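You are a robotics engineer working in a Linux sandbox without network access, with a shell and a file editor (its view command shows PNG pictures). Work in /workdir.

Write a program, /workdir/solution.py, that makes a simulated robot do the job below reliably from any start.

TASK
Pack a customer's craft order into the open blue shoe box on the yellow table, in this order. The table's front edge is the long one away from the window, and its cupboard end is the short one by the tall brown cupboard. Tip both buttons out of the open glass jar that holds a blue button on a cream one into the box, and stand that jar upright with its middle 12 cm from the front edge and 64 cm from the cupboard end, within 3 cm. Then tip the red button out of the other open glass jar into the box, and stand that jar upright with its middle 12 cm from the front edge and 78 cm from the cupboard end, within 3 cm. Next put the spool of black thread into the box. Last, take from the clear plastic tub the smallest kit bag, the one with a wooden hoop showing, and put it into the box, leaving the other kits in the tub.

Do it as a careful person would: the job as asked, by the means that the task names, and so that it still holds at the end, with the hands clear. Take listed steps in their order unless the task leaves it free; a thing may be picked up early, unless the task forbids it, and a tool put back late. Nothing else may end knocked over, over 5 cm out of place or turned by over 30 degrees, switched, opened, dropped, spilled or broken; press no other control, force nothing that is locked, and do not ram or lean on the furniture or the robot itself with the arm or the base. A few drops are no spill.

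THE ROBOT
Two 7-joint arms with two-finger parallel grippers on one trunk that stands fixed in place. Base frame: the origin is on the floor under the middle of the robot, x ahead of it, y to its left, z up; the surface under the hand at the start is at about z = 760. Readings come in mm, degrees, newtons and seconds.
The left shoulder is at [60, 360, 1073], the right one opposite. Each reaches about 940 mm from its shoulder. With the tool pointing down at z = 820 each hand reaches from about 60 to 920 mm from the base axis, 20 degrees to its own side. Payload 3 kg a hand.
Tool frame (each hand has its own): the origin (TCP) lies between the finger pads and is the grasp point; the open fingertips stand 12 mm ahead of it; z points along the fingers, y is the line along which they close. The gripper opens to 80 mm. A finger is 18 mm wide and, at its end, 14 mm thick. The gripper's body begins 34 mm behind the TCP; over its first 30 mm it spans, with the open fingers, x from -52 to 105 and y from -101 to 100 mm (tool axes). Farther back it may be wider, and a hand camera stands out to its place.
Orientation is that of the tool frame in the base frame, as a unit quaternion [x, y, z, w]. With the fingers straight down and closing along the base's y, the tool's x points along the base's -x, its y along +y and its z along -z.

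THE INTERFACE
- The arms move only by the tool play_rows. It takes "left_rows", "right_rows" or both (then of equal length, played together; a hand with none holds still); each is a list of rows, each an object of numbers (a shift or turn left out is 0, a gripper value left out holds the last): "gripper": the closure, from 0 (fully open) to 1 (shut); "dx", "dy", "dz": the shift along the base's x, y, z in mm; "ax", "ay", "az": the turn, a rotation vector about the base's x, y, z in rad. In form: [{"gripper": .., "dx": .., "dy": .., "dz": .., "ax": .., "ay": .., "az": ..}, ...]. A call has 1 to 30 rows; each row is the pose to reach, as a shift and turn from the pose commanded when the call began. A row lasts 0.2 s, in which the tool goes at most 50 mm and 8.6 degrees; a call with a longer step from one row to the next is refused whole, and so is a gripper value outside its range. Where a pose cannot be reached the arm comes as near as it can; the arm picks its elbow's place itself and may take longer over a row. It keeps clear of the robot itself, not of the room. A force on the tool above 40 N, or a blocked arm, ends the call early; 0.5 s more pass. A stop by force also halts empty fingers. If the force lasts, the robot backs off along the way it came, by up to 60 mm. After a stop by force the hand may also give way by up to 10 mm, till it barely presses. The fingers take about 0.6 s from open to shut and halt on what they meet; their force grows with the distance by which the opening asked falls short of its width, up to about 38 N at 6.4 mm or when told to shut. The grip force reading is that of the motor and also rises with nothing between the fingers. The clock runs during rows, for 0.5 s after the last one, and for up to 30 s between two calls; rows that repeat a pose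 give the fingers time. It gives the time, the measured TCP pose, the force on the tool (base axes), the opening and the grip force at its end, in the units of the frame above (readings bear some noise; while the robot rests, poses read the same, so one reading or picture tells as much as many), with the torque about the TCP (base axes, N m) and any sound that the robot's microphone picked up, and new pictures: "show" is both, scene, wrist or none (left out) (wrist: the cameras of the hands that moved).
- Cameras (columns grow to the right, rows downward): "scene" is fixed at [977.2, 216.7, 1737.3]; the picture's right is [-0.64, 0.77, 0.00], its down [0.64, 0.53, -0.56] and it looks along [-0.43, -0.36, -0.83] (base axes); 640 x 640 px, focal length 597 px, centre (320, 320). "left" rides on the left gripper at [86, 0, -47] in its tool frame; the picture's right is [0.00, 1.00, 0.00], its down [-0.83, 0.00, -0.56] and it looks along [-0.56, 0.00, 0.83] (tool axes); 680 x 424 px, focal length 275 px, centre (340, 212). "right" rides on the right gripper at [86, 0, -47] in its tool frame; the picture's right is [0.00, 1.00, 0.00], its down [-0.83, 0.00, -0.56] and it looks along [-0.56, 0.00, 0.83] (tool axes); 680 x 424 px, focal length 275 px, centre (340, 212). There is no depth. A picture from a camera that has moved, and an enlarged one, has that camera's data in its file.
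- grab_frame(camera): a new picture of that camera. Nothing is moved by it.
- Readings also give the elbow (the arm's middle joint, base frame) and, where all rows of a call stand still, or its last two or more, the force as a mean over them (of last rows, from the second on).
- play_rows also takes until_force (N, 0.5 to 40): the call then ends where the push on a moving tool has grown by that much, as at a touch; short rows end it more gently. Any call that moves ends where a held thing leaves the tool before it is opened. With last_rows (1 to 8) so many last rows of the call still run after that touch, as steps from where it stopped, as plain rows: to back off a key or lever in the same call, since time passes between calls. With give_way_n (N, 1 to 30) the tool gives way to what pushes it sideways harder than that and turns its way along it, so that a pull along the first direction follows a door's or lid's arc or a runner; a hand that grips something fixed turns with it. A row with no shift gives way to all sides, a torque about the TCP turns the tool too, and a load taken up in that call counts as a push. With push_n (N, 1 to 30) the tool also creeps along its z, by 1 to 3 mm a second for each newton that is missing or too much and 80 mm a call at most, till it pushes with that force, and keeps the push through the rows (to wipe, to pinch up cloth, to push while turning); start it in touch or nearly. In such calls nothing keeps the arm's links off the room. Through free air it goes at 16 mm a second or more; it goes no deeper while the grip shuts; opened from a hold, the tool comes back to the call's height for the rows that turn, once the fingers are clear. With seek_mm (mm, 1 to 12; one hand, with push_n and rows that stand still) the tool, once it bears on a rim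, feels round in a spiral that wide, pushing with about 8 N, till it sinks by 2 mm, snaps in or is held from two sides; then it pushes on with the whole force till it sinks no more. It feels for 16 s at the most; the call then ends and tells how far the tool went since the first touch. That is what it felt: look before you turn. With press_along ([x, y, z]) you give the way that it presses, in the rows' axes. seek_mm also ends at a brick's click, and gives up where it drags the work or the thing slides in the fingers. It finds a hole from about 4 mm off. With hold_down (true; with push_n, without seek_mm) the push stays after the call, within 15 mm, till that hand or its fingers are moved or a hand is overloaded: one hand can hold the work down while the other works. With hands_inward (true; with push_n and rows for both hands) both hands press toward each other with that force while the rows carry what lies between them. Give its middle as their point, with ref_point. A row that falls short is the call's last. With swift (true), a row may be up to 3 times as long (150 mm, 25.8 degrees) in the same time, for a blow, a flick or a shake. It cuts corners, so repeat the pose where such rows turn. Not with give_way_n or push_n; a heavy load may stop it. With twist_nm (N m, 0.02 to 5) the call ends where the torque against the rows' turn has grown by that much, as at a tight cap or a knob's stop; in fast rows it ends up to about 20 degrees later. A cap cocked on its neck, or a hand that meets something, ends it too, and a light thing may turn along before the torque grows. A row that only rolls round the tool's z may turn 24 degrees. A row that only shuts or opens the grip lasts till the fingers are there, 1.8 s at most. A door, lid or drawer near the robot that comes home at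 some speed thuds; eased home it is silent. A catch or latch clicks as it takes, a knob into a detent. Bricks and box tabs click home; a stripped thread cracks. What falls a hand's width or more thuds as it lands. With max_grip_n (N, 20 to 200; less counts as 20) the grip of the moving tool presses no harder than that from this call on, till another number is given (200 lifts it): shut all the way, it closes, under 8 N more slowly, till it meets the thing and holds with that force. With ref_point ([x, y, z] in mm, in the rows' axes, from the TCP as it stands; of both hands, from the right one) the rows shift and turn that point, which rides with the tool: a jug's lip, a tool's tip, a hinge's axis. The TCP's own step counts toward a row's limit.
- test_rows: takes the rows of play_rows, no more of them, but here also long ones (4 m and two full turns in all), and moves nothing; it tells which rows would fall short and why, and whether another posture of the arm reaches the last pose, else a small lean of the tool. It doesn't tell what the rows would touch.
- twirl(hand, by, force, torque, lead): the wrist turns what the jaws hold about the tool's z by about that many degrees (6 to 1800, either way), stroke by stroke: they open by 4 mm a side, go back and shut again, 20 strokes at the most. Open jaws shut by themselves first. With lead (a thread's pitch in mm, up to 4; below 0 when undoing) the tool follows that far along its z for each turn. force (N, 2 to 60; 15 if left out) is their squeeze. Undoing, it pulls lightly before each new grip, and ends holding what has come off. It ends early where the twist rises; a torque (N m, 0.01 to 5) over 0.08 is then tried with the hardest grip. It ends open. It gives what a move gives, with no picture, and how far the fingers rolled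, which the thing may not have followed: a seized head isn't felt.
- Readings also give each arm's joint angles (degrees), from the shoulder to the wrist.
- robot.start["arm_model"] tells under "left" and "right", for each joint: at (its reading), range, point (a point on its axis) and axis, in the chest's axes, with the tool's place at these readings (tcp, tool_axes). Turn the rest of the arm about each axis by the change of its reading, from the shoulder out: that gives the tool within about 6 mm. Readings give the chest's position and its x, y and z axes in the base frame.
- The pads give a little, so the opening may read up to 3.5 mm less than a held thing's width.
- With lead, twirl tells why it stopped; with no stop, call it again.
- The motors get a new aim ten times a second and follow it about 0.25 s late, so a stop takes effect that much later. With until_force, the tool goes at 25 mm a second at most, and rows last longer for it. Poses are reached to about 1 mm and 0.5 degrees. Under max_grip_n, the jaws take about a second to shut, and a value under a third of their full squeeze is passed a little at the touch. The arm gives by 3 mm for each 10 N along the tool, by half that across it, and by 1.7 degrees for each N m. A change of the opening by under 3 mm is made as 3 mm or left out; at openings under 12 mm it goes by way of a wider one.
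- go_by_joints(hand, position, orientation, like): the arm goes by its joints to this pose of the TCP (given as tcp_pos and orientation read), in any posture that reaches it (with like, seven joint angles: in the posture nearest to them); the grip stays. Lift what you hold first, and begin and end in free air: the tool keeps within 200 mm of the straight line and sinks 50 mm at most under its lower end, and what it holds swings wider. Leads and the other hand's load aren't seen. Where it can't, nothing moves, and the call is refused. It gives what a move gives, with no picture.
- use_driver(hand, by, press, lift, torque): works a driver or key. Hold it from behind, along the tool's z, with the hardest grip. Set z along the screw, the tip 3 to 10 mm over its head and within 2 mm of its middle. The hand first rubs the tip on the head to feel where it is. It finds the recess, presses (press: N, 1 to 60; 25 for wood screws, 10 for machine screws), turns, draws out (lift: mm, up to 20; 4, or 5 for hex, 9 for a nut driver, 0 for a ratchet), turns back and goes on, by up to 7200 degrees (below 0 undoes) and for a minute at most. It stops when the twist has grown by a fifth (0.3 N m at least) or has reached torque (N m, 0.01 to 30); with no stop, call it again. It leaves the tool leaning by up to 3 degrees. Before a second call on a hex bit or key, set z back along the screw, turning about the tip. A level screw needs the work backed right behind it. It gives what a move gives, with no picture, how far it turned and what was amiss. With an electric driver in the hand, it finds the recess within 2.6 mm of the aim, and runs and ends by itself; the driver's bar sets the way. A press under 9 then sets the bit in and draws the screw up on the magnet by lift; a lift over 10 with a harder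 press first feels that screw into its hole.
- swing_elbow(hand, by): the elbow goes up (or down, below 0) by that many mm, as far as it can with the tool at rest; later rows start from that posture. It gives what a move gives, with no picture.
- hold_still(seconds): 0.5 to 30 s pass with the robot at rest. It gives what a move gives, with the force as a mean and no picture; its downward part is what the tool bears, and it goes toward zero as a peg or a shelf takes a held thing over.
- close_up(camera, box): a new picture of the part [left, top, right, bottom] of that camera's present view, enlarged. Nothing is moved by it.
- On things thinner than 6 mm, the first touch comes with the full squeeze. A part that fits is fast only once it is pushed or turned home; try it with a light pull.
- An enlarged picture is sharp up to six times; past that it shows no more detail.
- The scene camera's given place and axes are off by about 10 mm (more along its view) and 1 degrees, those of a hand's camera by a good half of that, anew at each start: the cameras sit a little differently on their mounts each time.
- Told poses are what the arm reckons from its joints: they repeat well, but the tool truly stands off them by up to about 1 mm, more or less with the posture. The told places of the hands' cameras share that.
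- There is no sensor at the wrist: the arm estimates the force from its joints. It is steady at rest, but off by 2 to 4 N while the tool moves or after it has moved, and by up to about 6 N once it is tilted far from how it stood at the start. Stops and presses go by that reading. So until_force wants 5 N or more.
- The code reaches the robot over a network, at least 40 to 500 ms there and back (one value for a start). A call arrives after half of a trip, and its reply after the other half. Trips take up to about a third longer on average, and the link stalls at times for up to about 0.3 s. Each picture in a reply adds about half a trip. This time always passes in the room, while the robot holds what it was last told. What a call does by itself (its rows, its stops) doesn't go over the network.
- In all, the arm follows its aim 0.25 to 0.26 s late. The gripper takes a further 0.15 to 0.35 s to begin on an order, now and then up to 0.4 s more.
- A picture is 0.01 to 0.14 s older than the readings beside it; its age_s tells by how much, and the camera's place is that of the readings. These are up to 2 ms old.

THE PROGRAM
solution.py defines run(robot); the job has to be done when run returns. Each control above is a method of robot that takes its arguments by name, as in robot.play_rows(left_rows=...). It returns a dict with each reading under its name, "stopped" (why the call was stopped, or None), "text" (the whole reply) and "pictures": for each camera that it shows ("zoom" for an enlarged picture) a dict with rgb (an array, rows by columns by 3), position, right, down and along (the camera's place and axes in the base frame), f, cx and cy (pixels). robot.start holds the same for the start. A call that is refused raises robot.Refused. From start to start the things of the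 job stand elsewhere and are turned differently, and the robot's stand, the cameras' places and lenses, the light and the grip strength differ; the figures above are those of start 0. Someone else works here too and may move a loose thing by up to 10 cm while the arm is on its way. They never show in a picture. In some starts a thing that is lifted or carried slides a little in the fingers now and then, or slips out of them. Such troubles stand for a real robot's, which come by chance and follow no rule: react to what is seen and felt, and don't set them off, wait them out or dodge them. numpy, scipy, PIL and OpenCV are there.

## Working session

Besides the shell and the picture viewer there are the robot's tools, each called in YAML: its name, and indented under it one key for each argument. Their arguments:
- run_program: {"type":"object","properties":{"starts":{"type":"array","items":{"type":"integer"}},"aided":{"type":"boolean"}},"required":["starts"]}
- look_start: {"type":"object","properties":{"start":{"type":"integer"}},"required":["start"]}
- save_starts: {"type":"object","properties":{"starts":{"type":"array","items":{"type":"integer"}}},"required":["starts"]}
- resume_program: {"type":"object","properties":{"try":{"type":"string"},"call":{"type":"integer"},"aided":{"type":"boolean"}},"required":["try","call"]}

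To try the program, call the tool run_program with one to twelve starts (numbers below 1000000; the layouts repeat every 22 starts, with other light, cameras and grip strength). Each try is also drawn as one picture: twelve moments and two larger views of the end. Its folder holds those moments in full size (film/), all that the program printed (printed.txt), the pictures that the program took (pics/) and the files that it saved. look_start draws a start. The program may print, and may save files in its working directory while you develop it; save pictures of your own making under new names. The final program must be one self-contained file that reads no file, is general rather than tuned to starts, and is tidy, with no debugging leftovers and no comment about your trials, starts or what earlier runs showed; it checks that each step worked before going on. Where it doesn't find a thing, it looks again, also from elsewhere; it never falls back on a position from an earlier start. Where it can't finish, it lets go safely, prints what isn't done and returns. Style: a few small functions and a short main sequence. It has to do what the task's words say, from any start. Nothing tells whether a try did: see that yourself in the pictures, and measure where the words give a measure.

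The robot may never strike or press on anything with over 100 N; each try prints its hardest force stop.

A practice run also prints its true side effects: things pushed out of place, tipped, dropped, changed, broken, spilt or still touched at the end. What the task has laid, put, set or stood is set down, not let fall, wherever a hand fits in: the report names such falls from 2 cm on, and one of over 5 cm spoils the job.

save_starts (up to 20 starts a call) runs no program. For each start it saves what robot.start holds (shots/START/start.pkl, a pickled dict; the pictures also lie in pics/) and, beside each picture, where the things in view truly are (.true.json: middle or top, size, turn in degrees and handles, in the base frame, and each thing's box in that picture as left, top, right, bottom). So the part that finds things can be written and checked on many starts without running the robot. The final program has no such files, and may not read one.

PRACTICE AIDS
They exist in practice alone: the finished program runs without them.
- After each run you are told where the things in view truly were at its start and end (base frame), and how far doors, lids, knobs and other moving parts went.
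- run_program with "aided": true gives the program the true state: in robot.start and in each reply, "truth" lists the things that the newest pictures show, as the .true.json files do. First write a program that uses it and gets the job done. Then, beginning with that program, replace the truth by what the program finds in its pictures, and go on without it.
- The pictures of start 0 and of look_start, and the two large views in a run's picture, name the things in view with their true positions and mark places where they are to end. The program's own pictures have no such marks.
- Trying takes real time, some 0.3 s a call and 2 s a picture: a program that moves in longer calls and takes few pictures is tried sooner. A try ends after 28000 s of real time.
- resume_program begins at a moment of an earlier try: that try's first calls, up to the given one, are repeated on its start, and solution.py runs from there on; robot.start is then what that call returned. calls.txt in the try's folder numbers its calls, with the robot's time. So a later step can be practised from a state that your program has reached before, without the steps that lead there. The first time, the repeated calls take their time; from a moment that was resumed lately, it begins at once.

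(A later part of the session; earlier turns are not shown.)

```bash
cd /workdir; for s in 1 2 3; do echo == $s; grep -v '^$' runs/008_start$s/printed.txt | cut -c1-220 | head -120; done; ls -la --time-style=full-iso runs/008_start*/printed.txt
```

```text
== 1
#1 <function Spy.__getattr__.<locals>.call at 0x7f002857a660> play r t=1.8 p=[485,-274,1089] Fz=-0.5 gap=80.0/0.0 q=[21,-16,-7,131,-7,72,-28] 
#2 surveyR0 look right jar[600,170,804] box[480,-130,818] button[600,170,771] jar[640,300,804] button[640,300,766] spool[703,111,781] kit[709,-364,860]t8
#3 run261 play r t=5.1 p=[531,-295,1103] Fz=0.7 gap=80.0/0.1 q=[10,-7,-8,120,14,78,48] 
#4 surveyR1 look right jar[600,170,804] box[480,-130,818] button[600,170,771] jar[640,300,804] button[640,300,766] spool[703,111,781] kit[709,-364,860]t8
#5 run262 play r t=7.8 p=[585,-363,1002] Fz=0.7 gap=80.0/0.0 q=[10,-5,-11,143,-2,20,1] 
#6 kit_front look right jar[600,170,804] box[480,-130,818] button[600,170,771] jar[640,300,804] button[640,300,766] spool[703,111,781] kit[709,-364,860]t8
#7 run263 play r t=9.6 p=[450,-421,1149] Fz=0.0 gap=80.0/0.1 q=[7,-31,-13,136,-7,73,-1] 
#8 surveyR2 look right jar[600,170,804] box[480,-130,818] button[600,170,771] jar[640,300,804] button[640,300,766] spool[703,111,781] kit[709,-364,860]t8
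#9 run265 play l t=11.7 p=[551,132,1044] Fz=-0.5 gap=80.0/0.0 q=[5,3,17,117,7,64,54] 
#10 surveyL0 look left jar[600,170,804] box[480,-130,818] button[600,170,771] jar[640,300,804] button[640,300,766] spool[703,111,781] kit[709,-364,860]t8
#11 run265 play l t=15.3 p=[565,156,1044] Fz=-0.1 gap=80.0/0.1 q=[3,5,20,115,-7,67,-37] 
#12 surveyL1 look left jar[600,170,804] box[480,-130,818] button[600,170,771] jar[640,300,804] button[640,300,766] spool[703,111,781] kit[709,-364,860]t8
#13 pour_jar205 go_b l t=16.9 p=[582,185,958] Fz=1.6 gap=80.0/0.1 q=[2,11,16,120,-6,54,-16] 
#14 jar0_top look left jar[600,170,804] box[480,-130,818] button[600,170,771] button[600,170,766] jar[640,300,804] button[640,300,766] spool[703,111,781] kit[709,-364,860]t8
   clear 19 cost 0.5
#15 pour_jar210 go_b l t=20.7 p=[584,228,963] Fz=0.3 gap=80.0/0.1 q=[-13,6,17,134,71,47,-126] 
#16 jar0_high look left jar[600,170,804] box[480,-130,818] button[600,170,771] jar[640,300,804] button[640,300,766] spool[703,111,781] kit[709,-364,860]t8
#17 pour_jar210 play l t=21.9 p=[587,216,883] Fz=1.4 gap=80.0/0.0 q=[-12,18,18,131,78,41,-136] 
#18 jar0_pre look left jar[600,170,804] box[480,-130,818] button[600,170,771] button[600,170,766] jar[640,300,804] button[640,300,766] spool[703,111,781] kit[709,-364,860]t8
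#19 pour_jar212 play l t=23.6 p=[600,172,845] Fz=0.6 gap=80.0/0.1 q=[-6,25,19,126,83,36,-140] 
#20 jar0_at look left jar[600,170,804] box[480,-130,818] button[600,170,771] button[600,170,766] jar[640,300,804] button[640,300,766] spool[703,111,781] kit[709,-364,860]t8
#21 pour_jar215 play l t=25.9 p=[600,172,844] Fz=0.4 gap=54.2/21.4 q=[-7,26,19,126,83,36,-140] 
#22 pour_jar216 play l t=27.5 p=[599,173,990] Fz=-1.1 gap=54.2/21.5 q=[-7,6,18,130,72,44,-119] 
#23 jar0_lift look left jar[600,171,950] box[480,-130,818] button[600,171,917] button[600,171,912] jar[640,300,804] button[640,300,766] spool[703,111,781] kit[709,-364,860]t8
#24 pour_jar221 play l t=30.6 p=[481,-185,984] Fz=-2.6 gap=54.2/21.2 q=[18,25,32,111,61,29,-105] 
#25 pour_jar221 play l t=33.9 p=[479,-185,985] Fz=-1.6 gap=54.2/21.0 q=[26,23,23,110,65,32,-7] 
#26 jar0_over look left jar[446,-204,972]t72 box[480,-130,818] button[422,-216,947]t72 button[419,-219,945]t72 jar[640,300,804] button[640,300,766] spool[703,111,781] kit[709,-364,860]t8
#27 pour_jar224 play l t=38.7 p=[480,-185,985] Fz=-0.7 gap=53.6/19.7 q=[14,35,26,112,109,70,27] 
#28 jar0_tipped look left jar[473,-224,1000]t96 box[480,-130,818] button[471,-258,989]t96 button[467,-262,989]t96 jar[640,300,804] button[640,300,766] spool[703,111,781] kit[709,-364,860]t8
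#29 pour_jar225 play l t=41.0 p=[481,-185,985] Fz=-0.6 gap=53.6/19.7 q=[31,22,17,110,68,34,71] 
#30 jar0_back look left jar[474,-222,966]t48 box[480,-130,818] button[475,-237,933]t48 button[472,-240,930]t48 jar[640,300,804] button[640,300,766] spool[703,111,781] kit[709,-364,860]t8
#31 pour_jar226 play l t=46.7 p=[480,-185,984] Fz=-1.1 gap=53.6/19.8 q=[18,25,32,111,61,29,-105] 
   clear 78 cost 0.0
#32 pour_jar228 play l t=50.3 p=[460,150,859] Fz=-0.3 gap=53.6/19.3 q=[-3,9,21,148,95,39,-150] 
#33 jar0_goal look left jar[465,126,825]t52 box[480,-130,818] button[466,109,793]t52 button[472,106,790]t52 jar[640,300,804] button[640,300,766] spool[703,111,781] kit[709,-364,860]t8
#34 pour_jar229 play l t=52.2 p=[460,150,843] Fz=0.2 gap=53.6/19.6 q=[-3,12,21,147,96,39,-152] stopped in row 5 (left hand): the force on the tool changed by as much as was asked; the commanded p
#35 pour_jar230 play l t=53.4 p=[460,150,843] Fz=0.7 gap=79.6/0.0 q=[-3,12,21,147,97,38,-152] 
#36 pour_jar231 play l t=54.9 p=[451,195,882] Fz=0.7 gap=79.6/0.1 q=[-7,2,17,152,87,45,-147] 
#37 jar0_left look left jar[458,159,792]t91 box[480,-130,818] button[464,155,769]t166 button[459,147,772]t166 jar[640,300,804] button[640,300,766] spool[703,111,781] kit[709,-364,860]t8
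#38 pour_jar232 play l t=56.2 p=[452,196,962] Fz=-0.9 gap=79.6/0.1 q=[-6,-12,17,155,78,50,-131] 
#39 pour_jar205 go_b l t=59.4 p=[622,315,958] Fz=0.2 gap=79.6/0.0 q=[-5,13,11,118,-7,54,-29] 
#40 jar1_top look left jar[458,159,792]t91 box[480,-130,818] button[464,155,769]t166 button[459,147,772]t166 jar[640,300,804] button[640,300,766] spool[703,111,781] kit[709,-364,860]t8
   clear 123 cost 0.0
#41 pour_jar210 go_b l t=62.9 p=[620,356,962] Fz=0.8 gap=79.6/0.1 q=[-21,11,11,127,64,54,-127] 
#42 jar1_high look left jar[458,159,792]t91 box[480,-130,818] button[464,155,769]t166 button[459,147,772]t166 jar[640,300,804] button[640,300,766] spool[703,111,781] kit[709,-364,860]t8
#43 pour_jar210 play l t=64.2 p=[623,345,884] Fz=-0.2 gap=79.6/0.0 q=[-20,21,12,125,68,48,-134] 
#44 jar1_pre look left jar[458,159,792]t91 box[480,-130,818] button[464,155,769]t166 button[459,147,772]t166 jar[640,300,804] button[640,300,766] spool[703,111,781] kit[709,-364,860]t8
#45 pour_jar212 play l t=66.1 p=[638,302,844] Fz=1.3 gap=79.6/0.1 q=[-17,28,14,122,73,42,-137] 
#46 jar1_at look left jar[458,159,792]t91 box[480,-130,818] button[464,155,769]t166 button[459,147,772]t166 jar[640,300,804] button[640,300,766] spool[703,111,781] kit[709,-364,860]t8
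#47 pour_jar215 play l t=68.0 p=[639,302,844] Fz=1.8 gap=55.2/21.1 q=[-17,28,14,122,73,42,-137] 
#48 pour_jar216 play l t=69.7 p=[639,303,990] Fz=-2.2 gap=55.2/21.2 q=[-17,10,13,125,65,51,-120] 
#49 jar1_lift look left jar[458,159,792]t91 box[480,-130,818] button[464,155,769]t166 jar[641,301,951]t1 button[641,301,913]t1 spool[703,111,781] kit[709,-364,860]t8
#50 pour_jar221 play l t=73.6 p=[480,-186,985] Fz=-2.3 gap=55.2/20.8 q=[17,25,34,111,60,29,-104] 
#51 pour_jar221 play l t=76.8 p=[479,-184,986] Fz=-1.5 gap=55.2/21.2 q=[25,23,25,111,65,31,-7] 
#52 jar1_over look left jar[458,159,792]t91 box[480,-130,818] button[464,155,769]t166 jar[448,-203,971]t71 button[419,-213,945]t71 spool[703,111,781] kit[709,-364,860]t8
#53 pour_jar224 play l t=81.8 p=[481,-186,984] Fz=-1.5 gap=54.8/19.7 q=[13,35,27,111,108,70,27]  heard: thud
#54 jar1_tipped look left jar[458,159,792]t91 box[480,-130,818] button[464,155,769]t166 jar[475,-216,1010]t125 button[414,-66,766] spool[703,111,781] kit[709,-364,860]t8
#55 pour_jar225 play l t=84.1 p=[480,-184,986] Fz=-1.9 gap=54.8/20.2 q=[30,22,18,110,67,33,72] 
#56 jar1_back look left jar[458,159,792]t91 box[480,-130,818] button[464,155,769]t166 jar[472,-224,980]t77 button[414,-66,766] spool[703,111,781] kit[709,-364,860]t8
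#57 pour_jar226 play l t=90.0 p=[480,-185,985] Fz=-1.8 gap=54.8/20.4 q=[15,25,36,111,58,28,-103] 
   clear 91 cost 0.0
#58 pour_jar228 play l t=94.4 p=[460,289,858] Fz=-1.2 gap=54.8/20.7 q=[-17,7,12,151,76,50,-151] 
#59 jar1_goal look left jar[458,159,792]t91 box[480,-130,818] button[464,155,769]t166 button[459,147,772]t166 jar[463,277,819]t23 button[414,-66,766] spool[703,111,781] kit[709,-364,860]t8
#60 pour_jar229 play l t=96.1 p=[460,289,848] Fz=1.1 gap=54.8/19.7 q=[-17,9,12,150,77,49,-153] stopped in row 4 (left hand): the force on the tool changed by as much as was asked; the commanded p
#61 pour_jar230 play l t=97.3 p=[460,290,848] Fz=0.9 gap=79.6/0.1 q=[-17,9,12,150,77,49,-153] 
#62 pour_jar231 play l t=98.8 p=[452,335,887] Fz=-0.1 gap=79.6/0.1 q=[-21,1,8,152,67,55,-148] 
#63 jar1_left look left jar[458,159,792]t91 box[480,-130,818] button[464,155,769]t166 button[459,147,772]t166 jar[467,258,804] button[414,-66,766] spool[703,111,781] kit[709,-364,860]t8
#64 pour_jar232 play l t=100.1 p=[452,335,967] Fz=1.3 gap=79.6/0.0 q=[-22,-11,7,152,60,63,-135] 
#65 spool236 go_b l t=103.9 p=[659,136,950] Fz=0.1 gap=79.6/0.1 q=[15,22,5,106,-2,50,-8] 
#66 spool236 play l t=105.2 p=[658,137,951] Fz=0.2 gap=59.6/0.1 q=[15,22,5,106,-2,50,-7] 
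#67 spool_top look left jar[458,159,792]t91 box[480,-130,818] button[464,155,769]t166 jar[467,258,804] button[414,-66,766] spool[703,111,781] kit[709,-364,860]t8
   clear 69 cost 8.083333333333334
#68 spool240 go_b l t=107.5 p=[703,112,962] Fz=-0.5 gap=59.6/0.2 q=[18,42,4,69,-3,84,-2] 
#69 spool240 play l t=108.7 p=[703,110,842] Fz=-0.6 gap=59.6/0.0 q=[19,50,3,72,-4,72,-1] 
#70 spool_pre look left jar[458,159,792]t91 box[480,-130,818] button[464,155,769]t166 jar[467,258,804] button[414,-66,766] spool[703,111,781] kit[709,-364,860]t8
#71 spool242 play l t=110.4 p=[703,111,793] Fz=1.6 gap=59.6/0.2 q=[18,55,3,72,-4,68,-1] 
#72 spool_at look left jar[458,159,792]t91 box[480,-130,818] button[464,155,769]t166 jar[467,258,804] button[414,-66,766] spool[703,111,781] kit[709,-364,860]t8
#73 spool243 play l t=112.3 p=[703,112,792] Fz=1.3 gap=16.4/21.0 q=[18,55,3,72,-4,68,-1] 
#74 spool243 play l t=114.3 p=[703,111,979] Fz=-0.6 gap=16.2/21.2 q=[18,41,4,68,-3,86,-1] 
#75 spool249 go_b l t=116.3 p=[486,-80,980] Fz=0.0 gap=16.2/20.8 q=[39,29,6,88,-1,83,48] 
#76 spool_over look left jar[458,159,792]t91 box[480,-130,818] button[464,155,769]t166 button[459,147,772]t166 jar[467,258,804] button[414,-66,766] spool[487,-79,972]t14 kit[709,-364,860]t8
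#77 spool251 play l t=118.6 p=[488,-80,812] Fz=0.2 gap=16.2/20.8 q=[41,42,4,92,-1,65,48] 
#78 spool_in look left jar[458,159,792]t91 box[480,-130,818] button[464,155,769]t166 jar[467,258,804] button[414,-66,766] spool[488,-78,804]t14 kit[709,-364,860]t8
#79 spool252 play l t=120.5 p=[488,-80,796] Fz=1.0 gap=16.2/20.8 q=[41,44,4,91,-1,64,48] stopped in row 5 (left hand): the force on the tool changed by as much as was asked; the commanded p
#80 spool253 play l t=121.7 p=[488,-80,796] Fz=1.0 gap=45.2/0.1 q=[41,44,4,91,-1,65,48] 
#81 spool254 play l t=124.0 p=[487,-80,980] Fz=-1.2 gap=45.2/0.1 q=[40,29,5,88,0,83,48] 
#82 spool_done look left jar[458,159,792]t91 box[480,-130,818] button[464,155,769]t166 button[459,147,772]t166 jar[467,258,804] button[414,-66,766] spool[486,-69,785] kit[709,-364,860]t8
#83 endS look scene jar[458,159,792]t91 box[480,-130,818] button[464,155,769]t166 button[459,147,772]t166 jar[467,258,804] button[414,-66,766] spool[486,-69,785] kit[709,-364,860]t8
== 2
#1 <function Spy.__getattr__.<locals>.call at 0x7fbfc41ea660> play r t=1.8 p=[485,-275,1089] Fz=0.6 gap=80.0/0.0 q=[12,-15,0,131,-4,71,-30] 
#2 surveyR0 look right jar[700,170,804] box[591,-74,818] button[700,170,771] jar[740,300,804] button[740,300,766] spool[797,128,781] kit[809,-364,860]t8
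#3 run261 play r t=5.1 p=[531,-294,1103] Fz=1.3 gap=80.0/0.1 q=[3,-6,-1,120,15,78,47] 
#4 surveyR1 look right jar[700,170,804] box[591,-74,818] button[700,170,771] jar[740,300,804] button[740,300,766] spool[797,128,781] kit[809,-364,860]t8
#5 run262 play r t=7.7 p=[684,-364,1002] Fz=0.5 gap=80.0/0.0 q=[0,9,-1,124,1,25,-1] 
#6 kit_front look right jar[700,170,804] box[591,-74,818] button[700,170,771] jar[740,300,804] button[740,300,766] spool[797,128,781] kit[809,-364,860]t8
#7 run263 play r t=10.0 p=[450,-420,1149] Fz=-0.5 gap=80.0/0.1 q=[-3,-30,-4,136,-2,72,-6] 
#8 surveyR2 look right jar[700,170,804] box[591,-74,818] button[700,170,771] jar[740,300,804] button[740,300,766] spool[797,128,781] kit[809,-364,860]t8
#9 run265 play l t=12.3 p=[551,132,1044] Fz=-0.6 gap=80.0/0.0 q=[11,3,11,117,7,64,54] 
#10 surveyL0 look left jar[700,170,804] box[591,-74,818] button[700,170,771] button[700,170,766] jar[740,300,804] button[740,300,766] spool[797,128,781] kit[809,-364,860]t8
#11 run265 play l t=15.8 p=[565,156,1045] Fz=-0.7 gap=80.0/0.1 q=[9,4,14,115,-7,67,-38] 
#12 surveyL1 look left jar[700,170,804] box[591,-74,818] button[700,170,771] button[700,170,766] jar[740,300,804] button[740,300,766] spool[797,128,781] kit[809,-364,860]t8
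#13 pour_jar205 go_b l t=17.7 p=[682,185,958] Fz=-0.3 gap=80.0/0.1 q=[8,26,9,97,-7,61,-19] 
#14 jar0_top look left jar[700,170,804] box[591,-74,818] button[700,170,771] button[700,170,766] jar[740,300,804] button[740,300,766] spool[797,128,781] kit[809,-364,860]t8
   clear 19 cost 0.5
#15 pour_jar210 go_b l t=21.3 p=[685,228,963] Fz=1.0 gap=80.0/0.0 q=[-3,20,6,114,66,49,-119] 
#16 jar0_high look left jar[700,170,804] box[591,-74,818] button[700,170,771] jar[740,300,804] button[740,300,766] spool[797,128,781] kit[809,-364,860]t8
#17 pour_jar210 play l t=22.7 p=[687,217,883] Fz=1.0 gap=80.0/0.0 q=[-1,29,6,112,71,46,-127] 
#18 jar0_pre look left jar[700,170,804] box[591,-74,818] button[700,170,771] button[700,170,766] jar[740,300,804] button[740,300,766] spool[797,128,781] kit[809,-364,860]t8
#19 pour_jar212 play l t=24.7 p=[700,172,845] Fz=0.3 gap=80.0/0.0 q=[1,36,8,107,74,41,-128] 
#20 jar0_at look left jar[700,170,804] box[591,-74,818] button[700,170,771] button[700,170,766] jar[740,300,804] button[740,300,766] spool[797,128,781] kit[809,-364,860]t8
#21 pour_jar215 play l t=27.1 p=[700,172,844] Fz=0.3 gap=54.3/34.8 q=[1,36,8,107,74,41,-128] 
#22 pour_jar216 play l t=28.8 p=[699,173,989] Fz=-2.6 gap=54.3/35.3 q=[1,20,7,110,65,47,-113] 
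#23 jar0_lift look left jar[700,170,950] box[591,-74,818] button[700,170,917] button[700,170,912] jar[740,300,804] button[740,300,766] spool[797,128,781] kit[809,-364,860]t8
#24 pour_jar221 play l t=32.2 p=[588,-130,985] Fz=-1.5 gap=54.3/35.1 q=[21,29,17,99,58,43,-106] 
#25 pour_jar221 play l t=35.5 p=[588,-128,986] Fz=-0.8 gap=54.3/35.3 q=[27,29,9,99,61,46,-7] 
#26 jar0_over look left jar[554,-146,972]t71 box[591,-74,818] button[531,-158,947]t71 button[528,-162,945]t71 jar[740,300,804] button[740,300,766] spool[797,128,781] kit[809,-364,860]t8
#27 pour_jar224 play l t=40.4 p=[587,-129,985] Fz=-1.3 gap=54.1/34.4 q=[15,40,14,99,101,78,37]  heard: thud, thud
#28 jar0_tipped look left jar[582,-153,1018]t145 box[591,-74,818] button[595,-79,766] jar[740,300,804] button[740,300,766] spool[797,128,781] kit[809,-364,860]t8
#29 pour_jar225 play l t=42.7 p=[587,-129,985] Fz=-0.5 gap=54.1/35.4 q=[32,28,3,99,64,47,71] 
#30 jar0_back look left jar[580,-169,989]t97 box[591,-74,818] button[595,-79,766] button[614,-155,766] jar[740,300,804] button[740,300,766] spool[797,128,781] kit[809,-364,860]t8
#31 pour_jar226 play l t=48.5 p=[588,-128,985] Fz=-1.3 gap=54.1/34.6 q=[20,29,18,99,56,43,-105] 
   clear 38 cost 0.0
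#32 pour_jar228 play l t=51.7 p=[560,150,858] Fz=-0.7 gap=54.1/35.2 q=[4,20,10,131,85,41,-141] 
#33 jar0_goal look left jar[560,146,817]t3 box[591,-74,818] button[595,-79,766] jar[740,300,804] button[740,300,766] spool[797,128,781] kit[809,-364,860]t8
#34 pour_jar229 play l t=53.5 p=[560,150,845] Fz=-0.9 gap=54.1/34.5 q=[4,21,10,131,86,41,-143] stopped in row 5 (left hand): the force on the tool changed by as much as was asked; the commanded p
#35 pour_jar230 play l t=54.8 p=[560,150,845] Fz=0.4 gap=80.0/0.0 q=[4,21,10,131,87,41,-143] 
#36 pour_jar231 play l t=56.2 p=[552,195,885] Fz=0.0 gap=80.0/0.0 q=[1,14,7,136,79,45,-139] 
#37 jar0_left look left jar[560,146,804] box[591,-74,818] button[595,-79,766] jar[740,300,804] button[740,300,766] spool[797,128,781] kit[809,-364,860]t8
#38 pour_jar232 play l t=57.6 p=[552,195,965] Fz=-0.5 gap=80.0/0.1 q=[1,2,6,137,72,49,-127] 
#39 pour_jar205 go_b l t=60.8 p=[722,315,958] Fz=-1.1 gap=80.0/0.0 q=[0,29,4,93,-6,62,-31] 
#40 jar1_top look left jar[560,146,804] box[591,-74,818] button[595,-79,766] button[614,-155,766] jar[740,300,804] button[740,300,766] spool[797,128,781] kit[809,-364,860]t8
   clear 123 cost 0.0
#41 pour_jar210 go_b l t=64.1 p=[719,356,962] Fz=0.2 gap=80.0/0.2 q=[-13,25,4,106,61,56,-119] 
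#42 jar1_high look left jar[560,146,804] box[591,-74,818] button[595,-79,766] jar[740,300,804] button[740,300,766] spool[797,128,781] kit[809,-364,860]t8
#43 pour_jar210 play l t=65.4 p=[724,346,883] Fz=1.1 gap=80.0/0.0 q=[-13,34,6,104,64,52,-125] 
#44 jar1_pre look left jar[560,146,804] box[591,-74,818] button[595,-79,766] jar[740,300,804] button[740,300,766] spool[797,128,781] kit[809,-364,860]t8
#45 pour_jar212 play l t=67.3 p=[739,302,845] Fz=0.4 gap=80.0/0.0 q=[-10,39,8,101,67,46,-126] 
#46 jar1_at look left jar[560,146,804] box[591,-74,818] button[595,-79,766] jar[740,300,804] button[740,300,766] spool[797,128,781] kit[809,-364,860]t8
#47 pour_jar215 play l t=69.4 p=[739,302,845] Fz=0.0 gap=54.5/34.6 q=[-10,39,8,101,67,46,-126] 
#48 pour_jar216 play l t=71.0 p=[739,302,990] Fz=-2.3 gap=54.5/34.9 q=[-10,24,7,103,60,53,-113] 
#49 jar1_lift look left jar[560,146,804] box[591,-74,818] button[595,-79,766] jar[740,300,949] button[740,299,912] spool[797,128,781] kit[809,-364,860]t8
#50 pour_jar221 play l t=74.8 p=[588,-128,985] Fz=-2.8 gap=54.5/35.2 q=[17,30,22,100,55,42,-105] 
#51 pour_jar221 play l t=78.1 p=[587,-129,985] Fz=-1.5 gap=54.5/35.0 q=[24,29,13,99,60,44,-7] 
#52 jar1_over look left jar[560,146,804] box[591,-74,818] button[595,-79,766] button[614,-155,766] jar[554,-148,971]t71 button[525,-159,944]t71 spool[797,128,781] kit[809,-364,860]t8
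#53 pour_jar224 play l t=83.0 p=[587,-128,985] Fz=-0.7 gap=54.3/33.9 q=[13,41,17,99,100,77,37]  heard: thud
#54 jar1_tipped look left jar[560,146,804] box[591,-74,818] button[595,-79,766] jar[583,-151,1018]t148 button[533,54,766]t180 spool[797,128,781] kit[809,-364,860]t8
#55 pour_jar225 play l t=85.3 p=[587,-129,985] Fz=-1.8 gap=54.3/34.6 q=[30,28,6,99,63,46,71] 
#56 jar1_back look left jar[560,146,804] box[591,-74,818] button[595,-79,766] button[614,-155,766] jar[580,-169,990]t99 button[533,54,766]t180 spool[797,128,781] kit[809,-364,860]t8
#57 pour_jar226 play l t=91.1 p=[587,-129,985] Fz=-2.4 gap=54.3/34.4 q=[16,30,22,100,54,41,-104] 
   clear 91 cost 0.0
#58 pour_jar228 play l t=95.1 p=[560,290,859] Fz=-1.3 gap=54.3/34.6 q=[-12,18,8,133,71,50,-144] 
#59 jar1_goal look left jar[560,146,804] box[591,-74,818] button[595,-79,766] jar[560,288,818]t1 button[533,54,766]t180 spool[797,128,781] kit[809,-364,860]t8
#60 pour_jar229 play l t=97.0 p=[560,291,845] Fz=0.3 gap=54.3/34.4 q=[-12,20,8,133,71,50,-144] stopped in row 5 (left hand): the force on the tool changed by as much as was asked; the commanded p
#61 pour_jar230 play l t=98.3 p=[560,289,844] Fz=0.3 gap=80.0/0.0 q=[-12,20,8,133,71,49,-144] 
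#62 pour_jar231 play l t=99.7 p=[552,335,883] Fz=-0.6 gap=80.0/0.1 q=[-15,14,5,134,65,55,-141] 
#63 jar1_left look left jar[560,146,804] box[591,-74,818] button[595,-79,766] jar[560,287,804] button[533,54,766]t180 spool[797,128,781] kit[809,-364,860]t8
#64 pour_jar232 play l t=101.1 p=[552,335,963] Fz=-0.6 gap=80.0/0.1 q=[-15,3,4,136,60,60,-132] 
#65 spool236 go_b l t=104.8 p=[752,154,951] Fz=-0.8 gap=80.0/0.0 q=[12,37,4,82,-3,59,-11] 
#66 spool236 play l t=106.1 p=[752,154,950] Fz=-0.9 gap=60.0/0.1 q=[12,37,4,82,-3,59,-11] 
#67 spool_top look left jar[560,146,804] box[591,-74,818] button[595,-79,766] button[614,-155,766] jar[560,287,804] button[533,54,766]t180 spool[797,128,781] kit[809,-364,860]t8
   clear 47 cost 9.416666666666666
#68 spool240 go_b l t=109.6 p=[797,128,962] Fz=-0.5 gap=60.0/0.0 q=[11,53,4,52,12,77,75] 
#69 spool240 play l t=110.8 p=[797,128,842] Fz=0.6 gap=60.0/0.0 q=[11,61,4,56,13,66,73] 
#70 spool_pre look left jar[560,146,804] box[591,-74,818] button[595,-79,766] jar[560,287,804] button[533,54,766]t180 spool[797,128,781] kit[809,-364,860]t8
#71 spool242 play l t=112.5 p=[796,128,792] Fz=-1.3 gap=60.0/0.0 q=[12,66,4,54,13,63,72] 
#72 spool_at look left jar[560,146,804] box[591,-74,818] button[595,-79,766] jar[560,287,804] button[533,54,766]t180 spool[797,128,781] kit[809,-364,860]t8
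#73 spool243 play l t=114.3 p=[797,128,791] Fz=-1.3 gap=16.0/34.9 q=[12,66,4,54,13,63,72] 
#74 spool243 play l t=116.3 p=[797,127,980] Fz=-0.3 gap=16.0/35.1 q=[11,53,3,50,13,79,76] 
#75 spool249 go_b l t=118.2 p=[602,-24,980] Fz=-0.6 gap=16.0/34.9 q=[33,40,4,70,-5,90,35] 
#76 spool_over look left jar[560,146,804] box[591,-74,818] button[595,-79,766] button[614,-155,766] jar[560,287,804] button[533,54,766]t180 spool[600,-23,972]t16 kit[809,-364,860]t8
#77 spool251 play l t=120.6 p=[601,-25,812] Fz=-0.4 gap=16.0/35.2 q=[33,52,3,75,-5,74,37] 
#78 spool_in look left jar[560,146,804] box[591,-74,818] button[595,-79,766] button[614,-155,766] jar[560,287,804] button[533,54,766]t180 spool[599,-23,804]t16 kit[809,-364,860]t8
#79 spool252 play l t=122.6 p=[602,-25,796] Fz=0.1 gap=16.0/35.2 q=[33,53,3,74,-6,73,37] stopped in row 5 (left hand): the force on the tool changed by as much as was asked; the commanded p
#80 spool253 play l t=123.8 p=[601,-25,796] Fz=-0.1 gap=45.0/0.0 q=[33,53,3,74,-6,73,37] 
#81 spool254 play l t=126.1 p=[601,-24,979] Fz=0.0 gap=45.0/0.0 q=[33,40,4,70,-5,90,36] 
#82 spool_done look left jar[560,146,804] box[591,-74,818] button[595,-79,766] button[614,-155,766] jar[560,287,804] button[533,54,766]t180 spool[599,-10,785] kit[809,-364,860]t8
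#83 endS look scene jar[560,146,804] box[591,-74,818] button[595,-79,766] button[614,-155,766] jar[560,287,804] button[533,54,766]t180 spool[599,-10,785] kit[809,-364,860]t8
== 3
#1 <function Spy.__getattr__.<locals>.call at 0x7f5fcd576660> play r t=1.8 p=[485,-274,1090] Fz=-0.6 gap=80.1/0.1 q=[16,-16,-3,131,-5,71,-29] 
#2 surveyR0 look right jar[650,120,804] box[548,-211,818] button[650,120,771] jar[690,250,804] button[690,250,766] spool[712,50,781] kit[759,-414,860]t8
#3 run261 play r t=4.9 p=[530,-295,1102] Fz=-1.7 gap=80.1/0.0 q=[7,-7,-5,121,15,78,48] 
#4 surveyR1 look right jar[650,120,804] box[548,-211,818] button[650,120,771] button[650,120,766] jar[690,250,804] button[690,250,766] spool[712,50,781] kit[759,-414,860]t8
#5 run262 play r t=7.2 p=[635,-414,1002] Fz=-0.5 gap=80.1/0.0 q=[3,2,-9,133,5,22,-10] 
#6 kit_front look right jar[650,120,804] box[548,-211,818] button[650,120,771] jar[690,250,804] button[690,250,766] spool[712,50,781] kit[759,-414,860]t8
#7 run263 play r t=9.2 p=[450,-420,1148] Fz=-1.3 gap=80.1/0.1 q=[0,-30,-7,136,-4,73,-4] 
#8 surveyR2 look right jar[650,120,804] box[548,-211,818] button[650,120,771] button[650,120,766] jar[690,250,804] button[690,250,766] spool[712,50,781] kit[759,-414,860]t8
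#9 run265 play l t=10.9 p=[551,132,1044] Fz=0.3 gap=80.1/0.1 q=[6,3,16,117,7,64,54] 
#10 surveyL0 look left jar[650,120,804] box[548,-211,818] button[650,120,771] button[650,120,766] jar[690,250,804] button[690,250,766] spool[712,50,781] kit[759,-414,860]t8
#11 run265 play l t=14.2 p=[566,156,1043] Fz=0.6 gap=80.1/0.1 q=[4,5,19,115,-8,67,-37] 
#12 surveyL1 look left jar[650,120,804] box[548,-211,818] button[650,120,771] button[650,120,766] jar[690,250,804] button[690,250,766] spool[712,50,781] kit[759,-414,860]t8
#13 pour_jar205 go_b l t=15.7 p=[632,134,958] Fz=0.3 gap=80.1/0.0 q=[7,22,16,105,-9,59,-12] 
#14 jar0_top look left jar[650,120,804] box[548,-211,818] button[650,120,771] button[650,120,766] jar[690,250,804] button[690,250,766] spool[712,50,781] kit[759,-414,860]t8
   clear 19 cost 0.5
#15 pour_jar210 go_b l t=19.3 p=[635,178,963] Fz=-6.3 gap=80.1/0.0 q=[-1,14,11,123,71,44,-121] 
#16 jar0_high look left jar[650,120,804] box[548,-211,818] button[650,120,771] button[650,120,766] jar[690,250,804] button[690,250,766] spool[712,50,781] kit[759,-414,860]t8
#17 pour_jar210 play l t=20.6 p=[637,166,883] Fz=-4.4 gap=80.1/0.1 q=[-1,24,13,121,78,40,-131] 
#18 jar0_pre look left jar[650,120,804] box[548,-211,818] button[650,120,771] button[650,120,766] jar[690,250,804] button[690,250,766] spool[712,50,781] kit[759,-414,860]t8
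#19 pour_jar212 play l t=22.1 p=[649,122,844] Fz=-4.4 gap=80.1/0.0 q=[2,32,14,115,82,35,-133] 
#20 jar0_at look left jar[650,120,804] box[548,-211,818] button[650,120,771] button[650,120,766] jar[690,250,804] button[690,250,766] spool[712,50,781] kit[759,-414,860]t8
#21 pour_jar215 play l t=24.0 p=[649,122,844] Fz=-4.5 gap=54.1/31.1 q=[2,32,14,115,82,35,-133] 
#22 pour_jar216 play l t=25.6 p=[650,122,941] Fz=-6.1 gap=0.0/24.2 q=[2,20,14,118,74,38,-120] stopped in row 4 (left hand): the held thing left the tool; the commanded pose is now the measured o
TROUBLE stopped in row 4 (left hand): the held thing left the tool; the commanded pose is now the measured one
#23 lostL look left jar[653,120,804] box[548,-211,818] button[653,120,771] button[653,120,766] jar[690,250,804] button[690,250,766] spool[712,50,781] kit[759,-414,860]t8
#24 run273 hold l t=27.3 p=[650,122,941] Fz=-5.8 gap=0.0/23.8 q=[2,20,14,118,74,38,-120] 
#25 lostR look right jar[653,120,804] box[548,-211,818] button[653,120,771] button[653,120,766] jar[690,250,804] button[690,250,766] spool[712,50,781] kit[759,-414,860]t8
#26 lostS look scene jar[653,120,804] box[548,-211,818] button[653,120,771] button[653,120,766] jar[690,250,804] button[690,250,766] spool[712,50,781] kit[759,-414,860]t8
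#27 run275 play l t=28.5 p=[650,123,1022] Fz=-5.9 gap=0.0/24.6 q=[2,11,13,119,67,42,-109] 
#28 run275 go_b l t=31.5 p=[618,149,993] Fz=0.8 gap=0.0/24.5 q=[10,17,12,105,-7,66,-14] 
#29 lostL2 look left jar[653,120,804] box[548,-211,818] button[653,120,771] button[653,120,766] jar[690,250,804] button[690,250,766] spool[712,50,781] kit[759,-414,860]t8
-rw-r--r-- 1 agent agent 13876 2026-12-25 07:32:19.543039259 +0000 runs/008_start1/printed.txt
-rw-r--r-- 1 agent agent 13639 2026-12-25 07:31:03.173734290 +0000 runs/008_start2/printed.txt
-rw-r--r-- 1 agent agent  7028 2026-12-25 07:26:50.942158556 +0000 runs/008_start3/printed.txt
```

```bash
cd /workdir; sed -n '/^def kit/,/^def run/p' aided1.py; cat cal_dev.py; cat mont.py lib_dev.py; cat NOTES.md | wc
```

```text
def kit(R):
    R.go(view_pose(at(W.kit, 860), 0, 55, 260), gap=30); R.look('kit_front')
    def hand(a): return rot([0, 1, 0], -a) @ slant(-90, 0)
    G = hand(22); k = W.kit
    def tcp(dx, z): return at(k + [dx, 6, 0], z) - 12 * G[:, 2] - 15 * G[:, 1]
    R.go((tcp(-20, 1060), G), (tcp(16, 985), G)); R.look('kit_pre')
    R.go((tcp(16, 955), G), (tcp(14, 930), G), (tcp(3, 918), G), (tcp(-5, 903), G), step=8); R.look('kit_at')
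    R.grip(0)
    p = R.p
    R.go((p + 50 * UP, hand(10)), (p + 160 * UP, hand(0)), step=20); R.look('kit_lift')
    for _ in range(3):
        box = W.box
        e = heading(box[1]); out = heading(box[1] - 90)
        G = slant(box[1] - 90, 0); p = box[0] - 120 * e
        R.go((at(p, 1065), G), step=30); R.look('kit_over')
        if np.linalg.norm(W.box[0] - box[0]) < 6: break
    R.go((at(p, 915), G), step=25); R.look('kit_in')
    way = [(at(p + 135 * np.sin(a) * e + 8 * a / 1.35 * out, 775 + 135 * np.cos(a)), slant(box[1] - 90, -14 * a / 1.35)) for a in np.linspace(0.2, 1.35, 7)]
    R.go(*way, step=25); R.look('kit_laid')
    R.grip(25)
    R.go((at(R.p, 960), R.R), step=25); R.look('kit_done')

def run(robot):
import pickle, time, itertools, numpy as np, cv2
from scipy.optimize import least_squares
from scipy.spatial.transform import Rotation as Rot
class View:
    def __init__(s, pic, fix=np.zeros(6)):
        s.pic=pic; s.rgb=pic['rgb']; s.f=pic['f']; s.c=np.array([pic['cx'],pic['cy']])
        A=np.column_stack([pic['right'],pic['down'],pic['along']])
        s.o=pic['position']+A@fix[:3]; s.A=A@Rot.from_rotvec(fix[3:]).as_matrix()
    def rays(s,uv):
        uv=np.asarray(uv,float)
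        d=np.concatenate([(uv+0.5-s.c)/s.f,np.ones(uv.shape[:-1]+(1,))],-1)@s.A.T
        return d/np.linalg.norm(d,axis=-1,keepdims=True)
    def px(s,P):
        q=(np.asarray(P,float)-s.o)@s.A
        return q[...,:2]/np.maximum(q[...,2:],1e-3)*s.f+s.c-0.5
    def on(s,uv,z):
        d=s.rays(uv); return s.o+d*((z-s.o[2])/d[...,2:])
    def warp(s,P):
        uv=s.px(P).astype(np.float32); return cv2.remap(s.rgb,uv[...,0],uv[...,1],cv2.INTER_CUBIC)
def tri(views,uvs):
    A=np.zeros((3,3)); b=np.zeros(3)
    for v,uv in zip(views,uvs):
        d=v.rays(uv); M=np.eye(3)-np.outer(d,d); A+=M; b+=M@v.o
    P=np.linalg.solve(A,b); return P.round(1), [np.linalg.norm(v.px(P)-uv).round(1) for v,uv in zip(views,uvs)]
def calib(pics):
    sift=cv2.SIFT_create(3000,contrastThreshold=0.02)
    K=[sift.detectAndCompute(cv2.cvtColor(p['rgb'],cv2.COLOR_RGB2GRAY),None) for p in pics]
    M=[]
    for i,j in itertools.combinations(range(len(pics)),2):
        m=[a for a,b in cv2.BFMatcher().knnMatch(K[i][1],K[j][1],k=2) if a.distance<0.75*b.distance]
        a=np.array([K[i][0][x.queryIdx].pt for x in m])-0.25; b=np.array([K[j][0][x.trainIdx].pt for x in m])-0.25
        M.append((i,j,a,b))
    def res(x,split=False):
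        V=[View(p,x*[1,1,1,.001,.001,.001]) for p in pics]; out=[]
        for i,j,a,b in M:
            if not len(a): out.append(np.zeros(0)); continue
            da,db=V[i].rays(a),V[j].rays(b); t=V[j].o-V[i].o; t/=np.linalg.norm(t)
            out.append(np.sum(np.cross(da,db)*t,1)/np.hypot(np.linalg.norm(np.cross(da,t),axis=1),np.linalg.norm(np.cross(db,t),axis=1))*V[0].f)
        return out if split else np.concatenate(out+[x/20])
    x=np.zeros(6)
    for sc in (3,1,.4): x=least_squares(res,x,loss='cauchy',f_scale=sc).x
    for (i,j,a,b),r,r0 in zip(M,res(x,True),res(x*0,True)):
        g=np.abs(r)<1
        if g.sum(): print(i,j,len(r),g.sum(),np.median(np.abs(r[g])).round(2),np.median(np.abs(r0[g])).round(2))
    return x*[1,1,1,.001,.001,.001]
if __name__=='__main__':
    D='runs/002_start0/'
    P=[pickle.load(open(D+n+'.pkl','rb'))['pic'] for n in ('r0','r1','r2','r3','r4')]
    t=time.time(); x=calib(P); print(x[:3],np.degrees(x[3:]),time.time()-t)
    np.save('fix0r.npy',x)
    x=calib(P[:3]); print(x[:3],np.degrees(x[3:]))
    from mont import mont
    x=np.load('fix0r.npy')
    ys,hs=np.meshgrid(np.arange(130,-130,-0.4),np.arange(160,-110,-0.4))
    up=np.array([np.sin(np.radians(8)),0,np.cos(np.radians(8))])
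    G=np.array([759,-414,860.])+ys[...,None]*np.array([0,1,0])+hs[...,None]*up
    ims=[]
    for p in P[:3]:
        im=View(p,x).warp(G).copy()
        cv2.rectangle(im,(int((130-81)/.4),int((160-96.5)/.4)),(int((130+81)/.4),int((160+96.5)/.4)),(0,255,0),1)
        ims.append(im)
    mont(ims,'v/a.png',3)
import sys, pickle, numpy as np, cv2
from PIL import Image
def load(p):
    if p.endswith('.pkl'): return pickle.load(open(p,'rb'))['pic']['rgb']
    return np.array(Image.open(p).convert('RGB'))
def mont(ims, out, cols=2, scale=1.0):
    ims=[cv2.resize(i,None,fx=scale,fy=scale,interpolation=cv2.INTER_CUBIC if scale>1 else cv2.INTER_AREA) if scale!=1 else i for i in ims]
    ims=[np.dstack([i]*3) if i.ndim==2 else i for i in ims]
    h=max(i.shape[0] for i in ims); w=max(i.shape[1] for i in ims)
    M=np.zeros((h*((len(ims)+cols-1)//cols),w*cols,3),np.uint8)
    for k,i in enumerate(ims): M[h*(k//cols):h*(k//cols)+i.shape[0], w*(k%cols):w*(k%cols)+i.shape[1]]=i
    Image.fromarray(M).save(out)
if __name__=='__main__':
    mont([load(p) for p in sys.argv[4:]], sys.argv[1], int(sys.argv[2]), float(sys.argv[3]))
import pickle, json, glob, numpy as np
def start(s): return pickle.load(open(f'/workdir/shots/{s}/start.pkl','rb'))
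def truth(s):
    out={}
    for c in ('scene','left','right'):
        for t in json.load(open(f'/workdir/shots/{s}/pics/000_{c}.true.json'))['things']:
            key=(t['name'],tuple(t.get('centre',t.get('top'))))
            out[key]=t
    return list(out.values())
     23     585    3595
```

```bash
cd /workdir; ls runs/008_start1 runs/008_start1/film | head -70 | tr '\n' ' '; python3 mont.py v/a.png 3 0.75 runs/008_start1/0{10,12,14,16,18,20,23,26,28}_*.pkl
```

```text
runs/008_start1: 002_surveyR0.pkl 004_surveyR1.pkl 006_kit_front.pkl 008_surveyR2.pkl 00_start.pkl 010_surveyL0.pkl 012_surveyL1.pkl 014_jar0_top.pkl 016_jar0_high.pkl 018_jar0_pre.pkl 020_jar0_at.pkl 023_jar0_lift.pkl 026_jar0_over.pkl 028_jar0_tipped.pkl 030_jar0_back.pkl 033_jar0_goal.pkl 037_jar0_left.pkl 040_jar1_top.pkl 042_jar1_high.pkl 044_jar1_pre.pkl 046_jar1_at.pkl 049_jar1_lift.pkl 052_jar1_over.pkl 054_jar1_tipped.pkl 056_jar1_back.pkl 059_jar1_goal.pkl 063_jar1_left.pkl 067_spool_top.pkl 070_spool_pre.pkl 072_spool_at.pkl 076_spool_over.pkl 078_spool_in.pkl 082_spool_done.pkl 083_endS.pkl calls.txt film film.png pics printed.txt solution.py  runs/008_start1/film: 00_0s.png 01_12s.png 02_22s.png 03_34s.png 04_47s.png 05_59s.png 06_66s.png 07_82s.png 08_96s.png 09_110s.png 10_124s.png 11_124s.png 
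```

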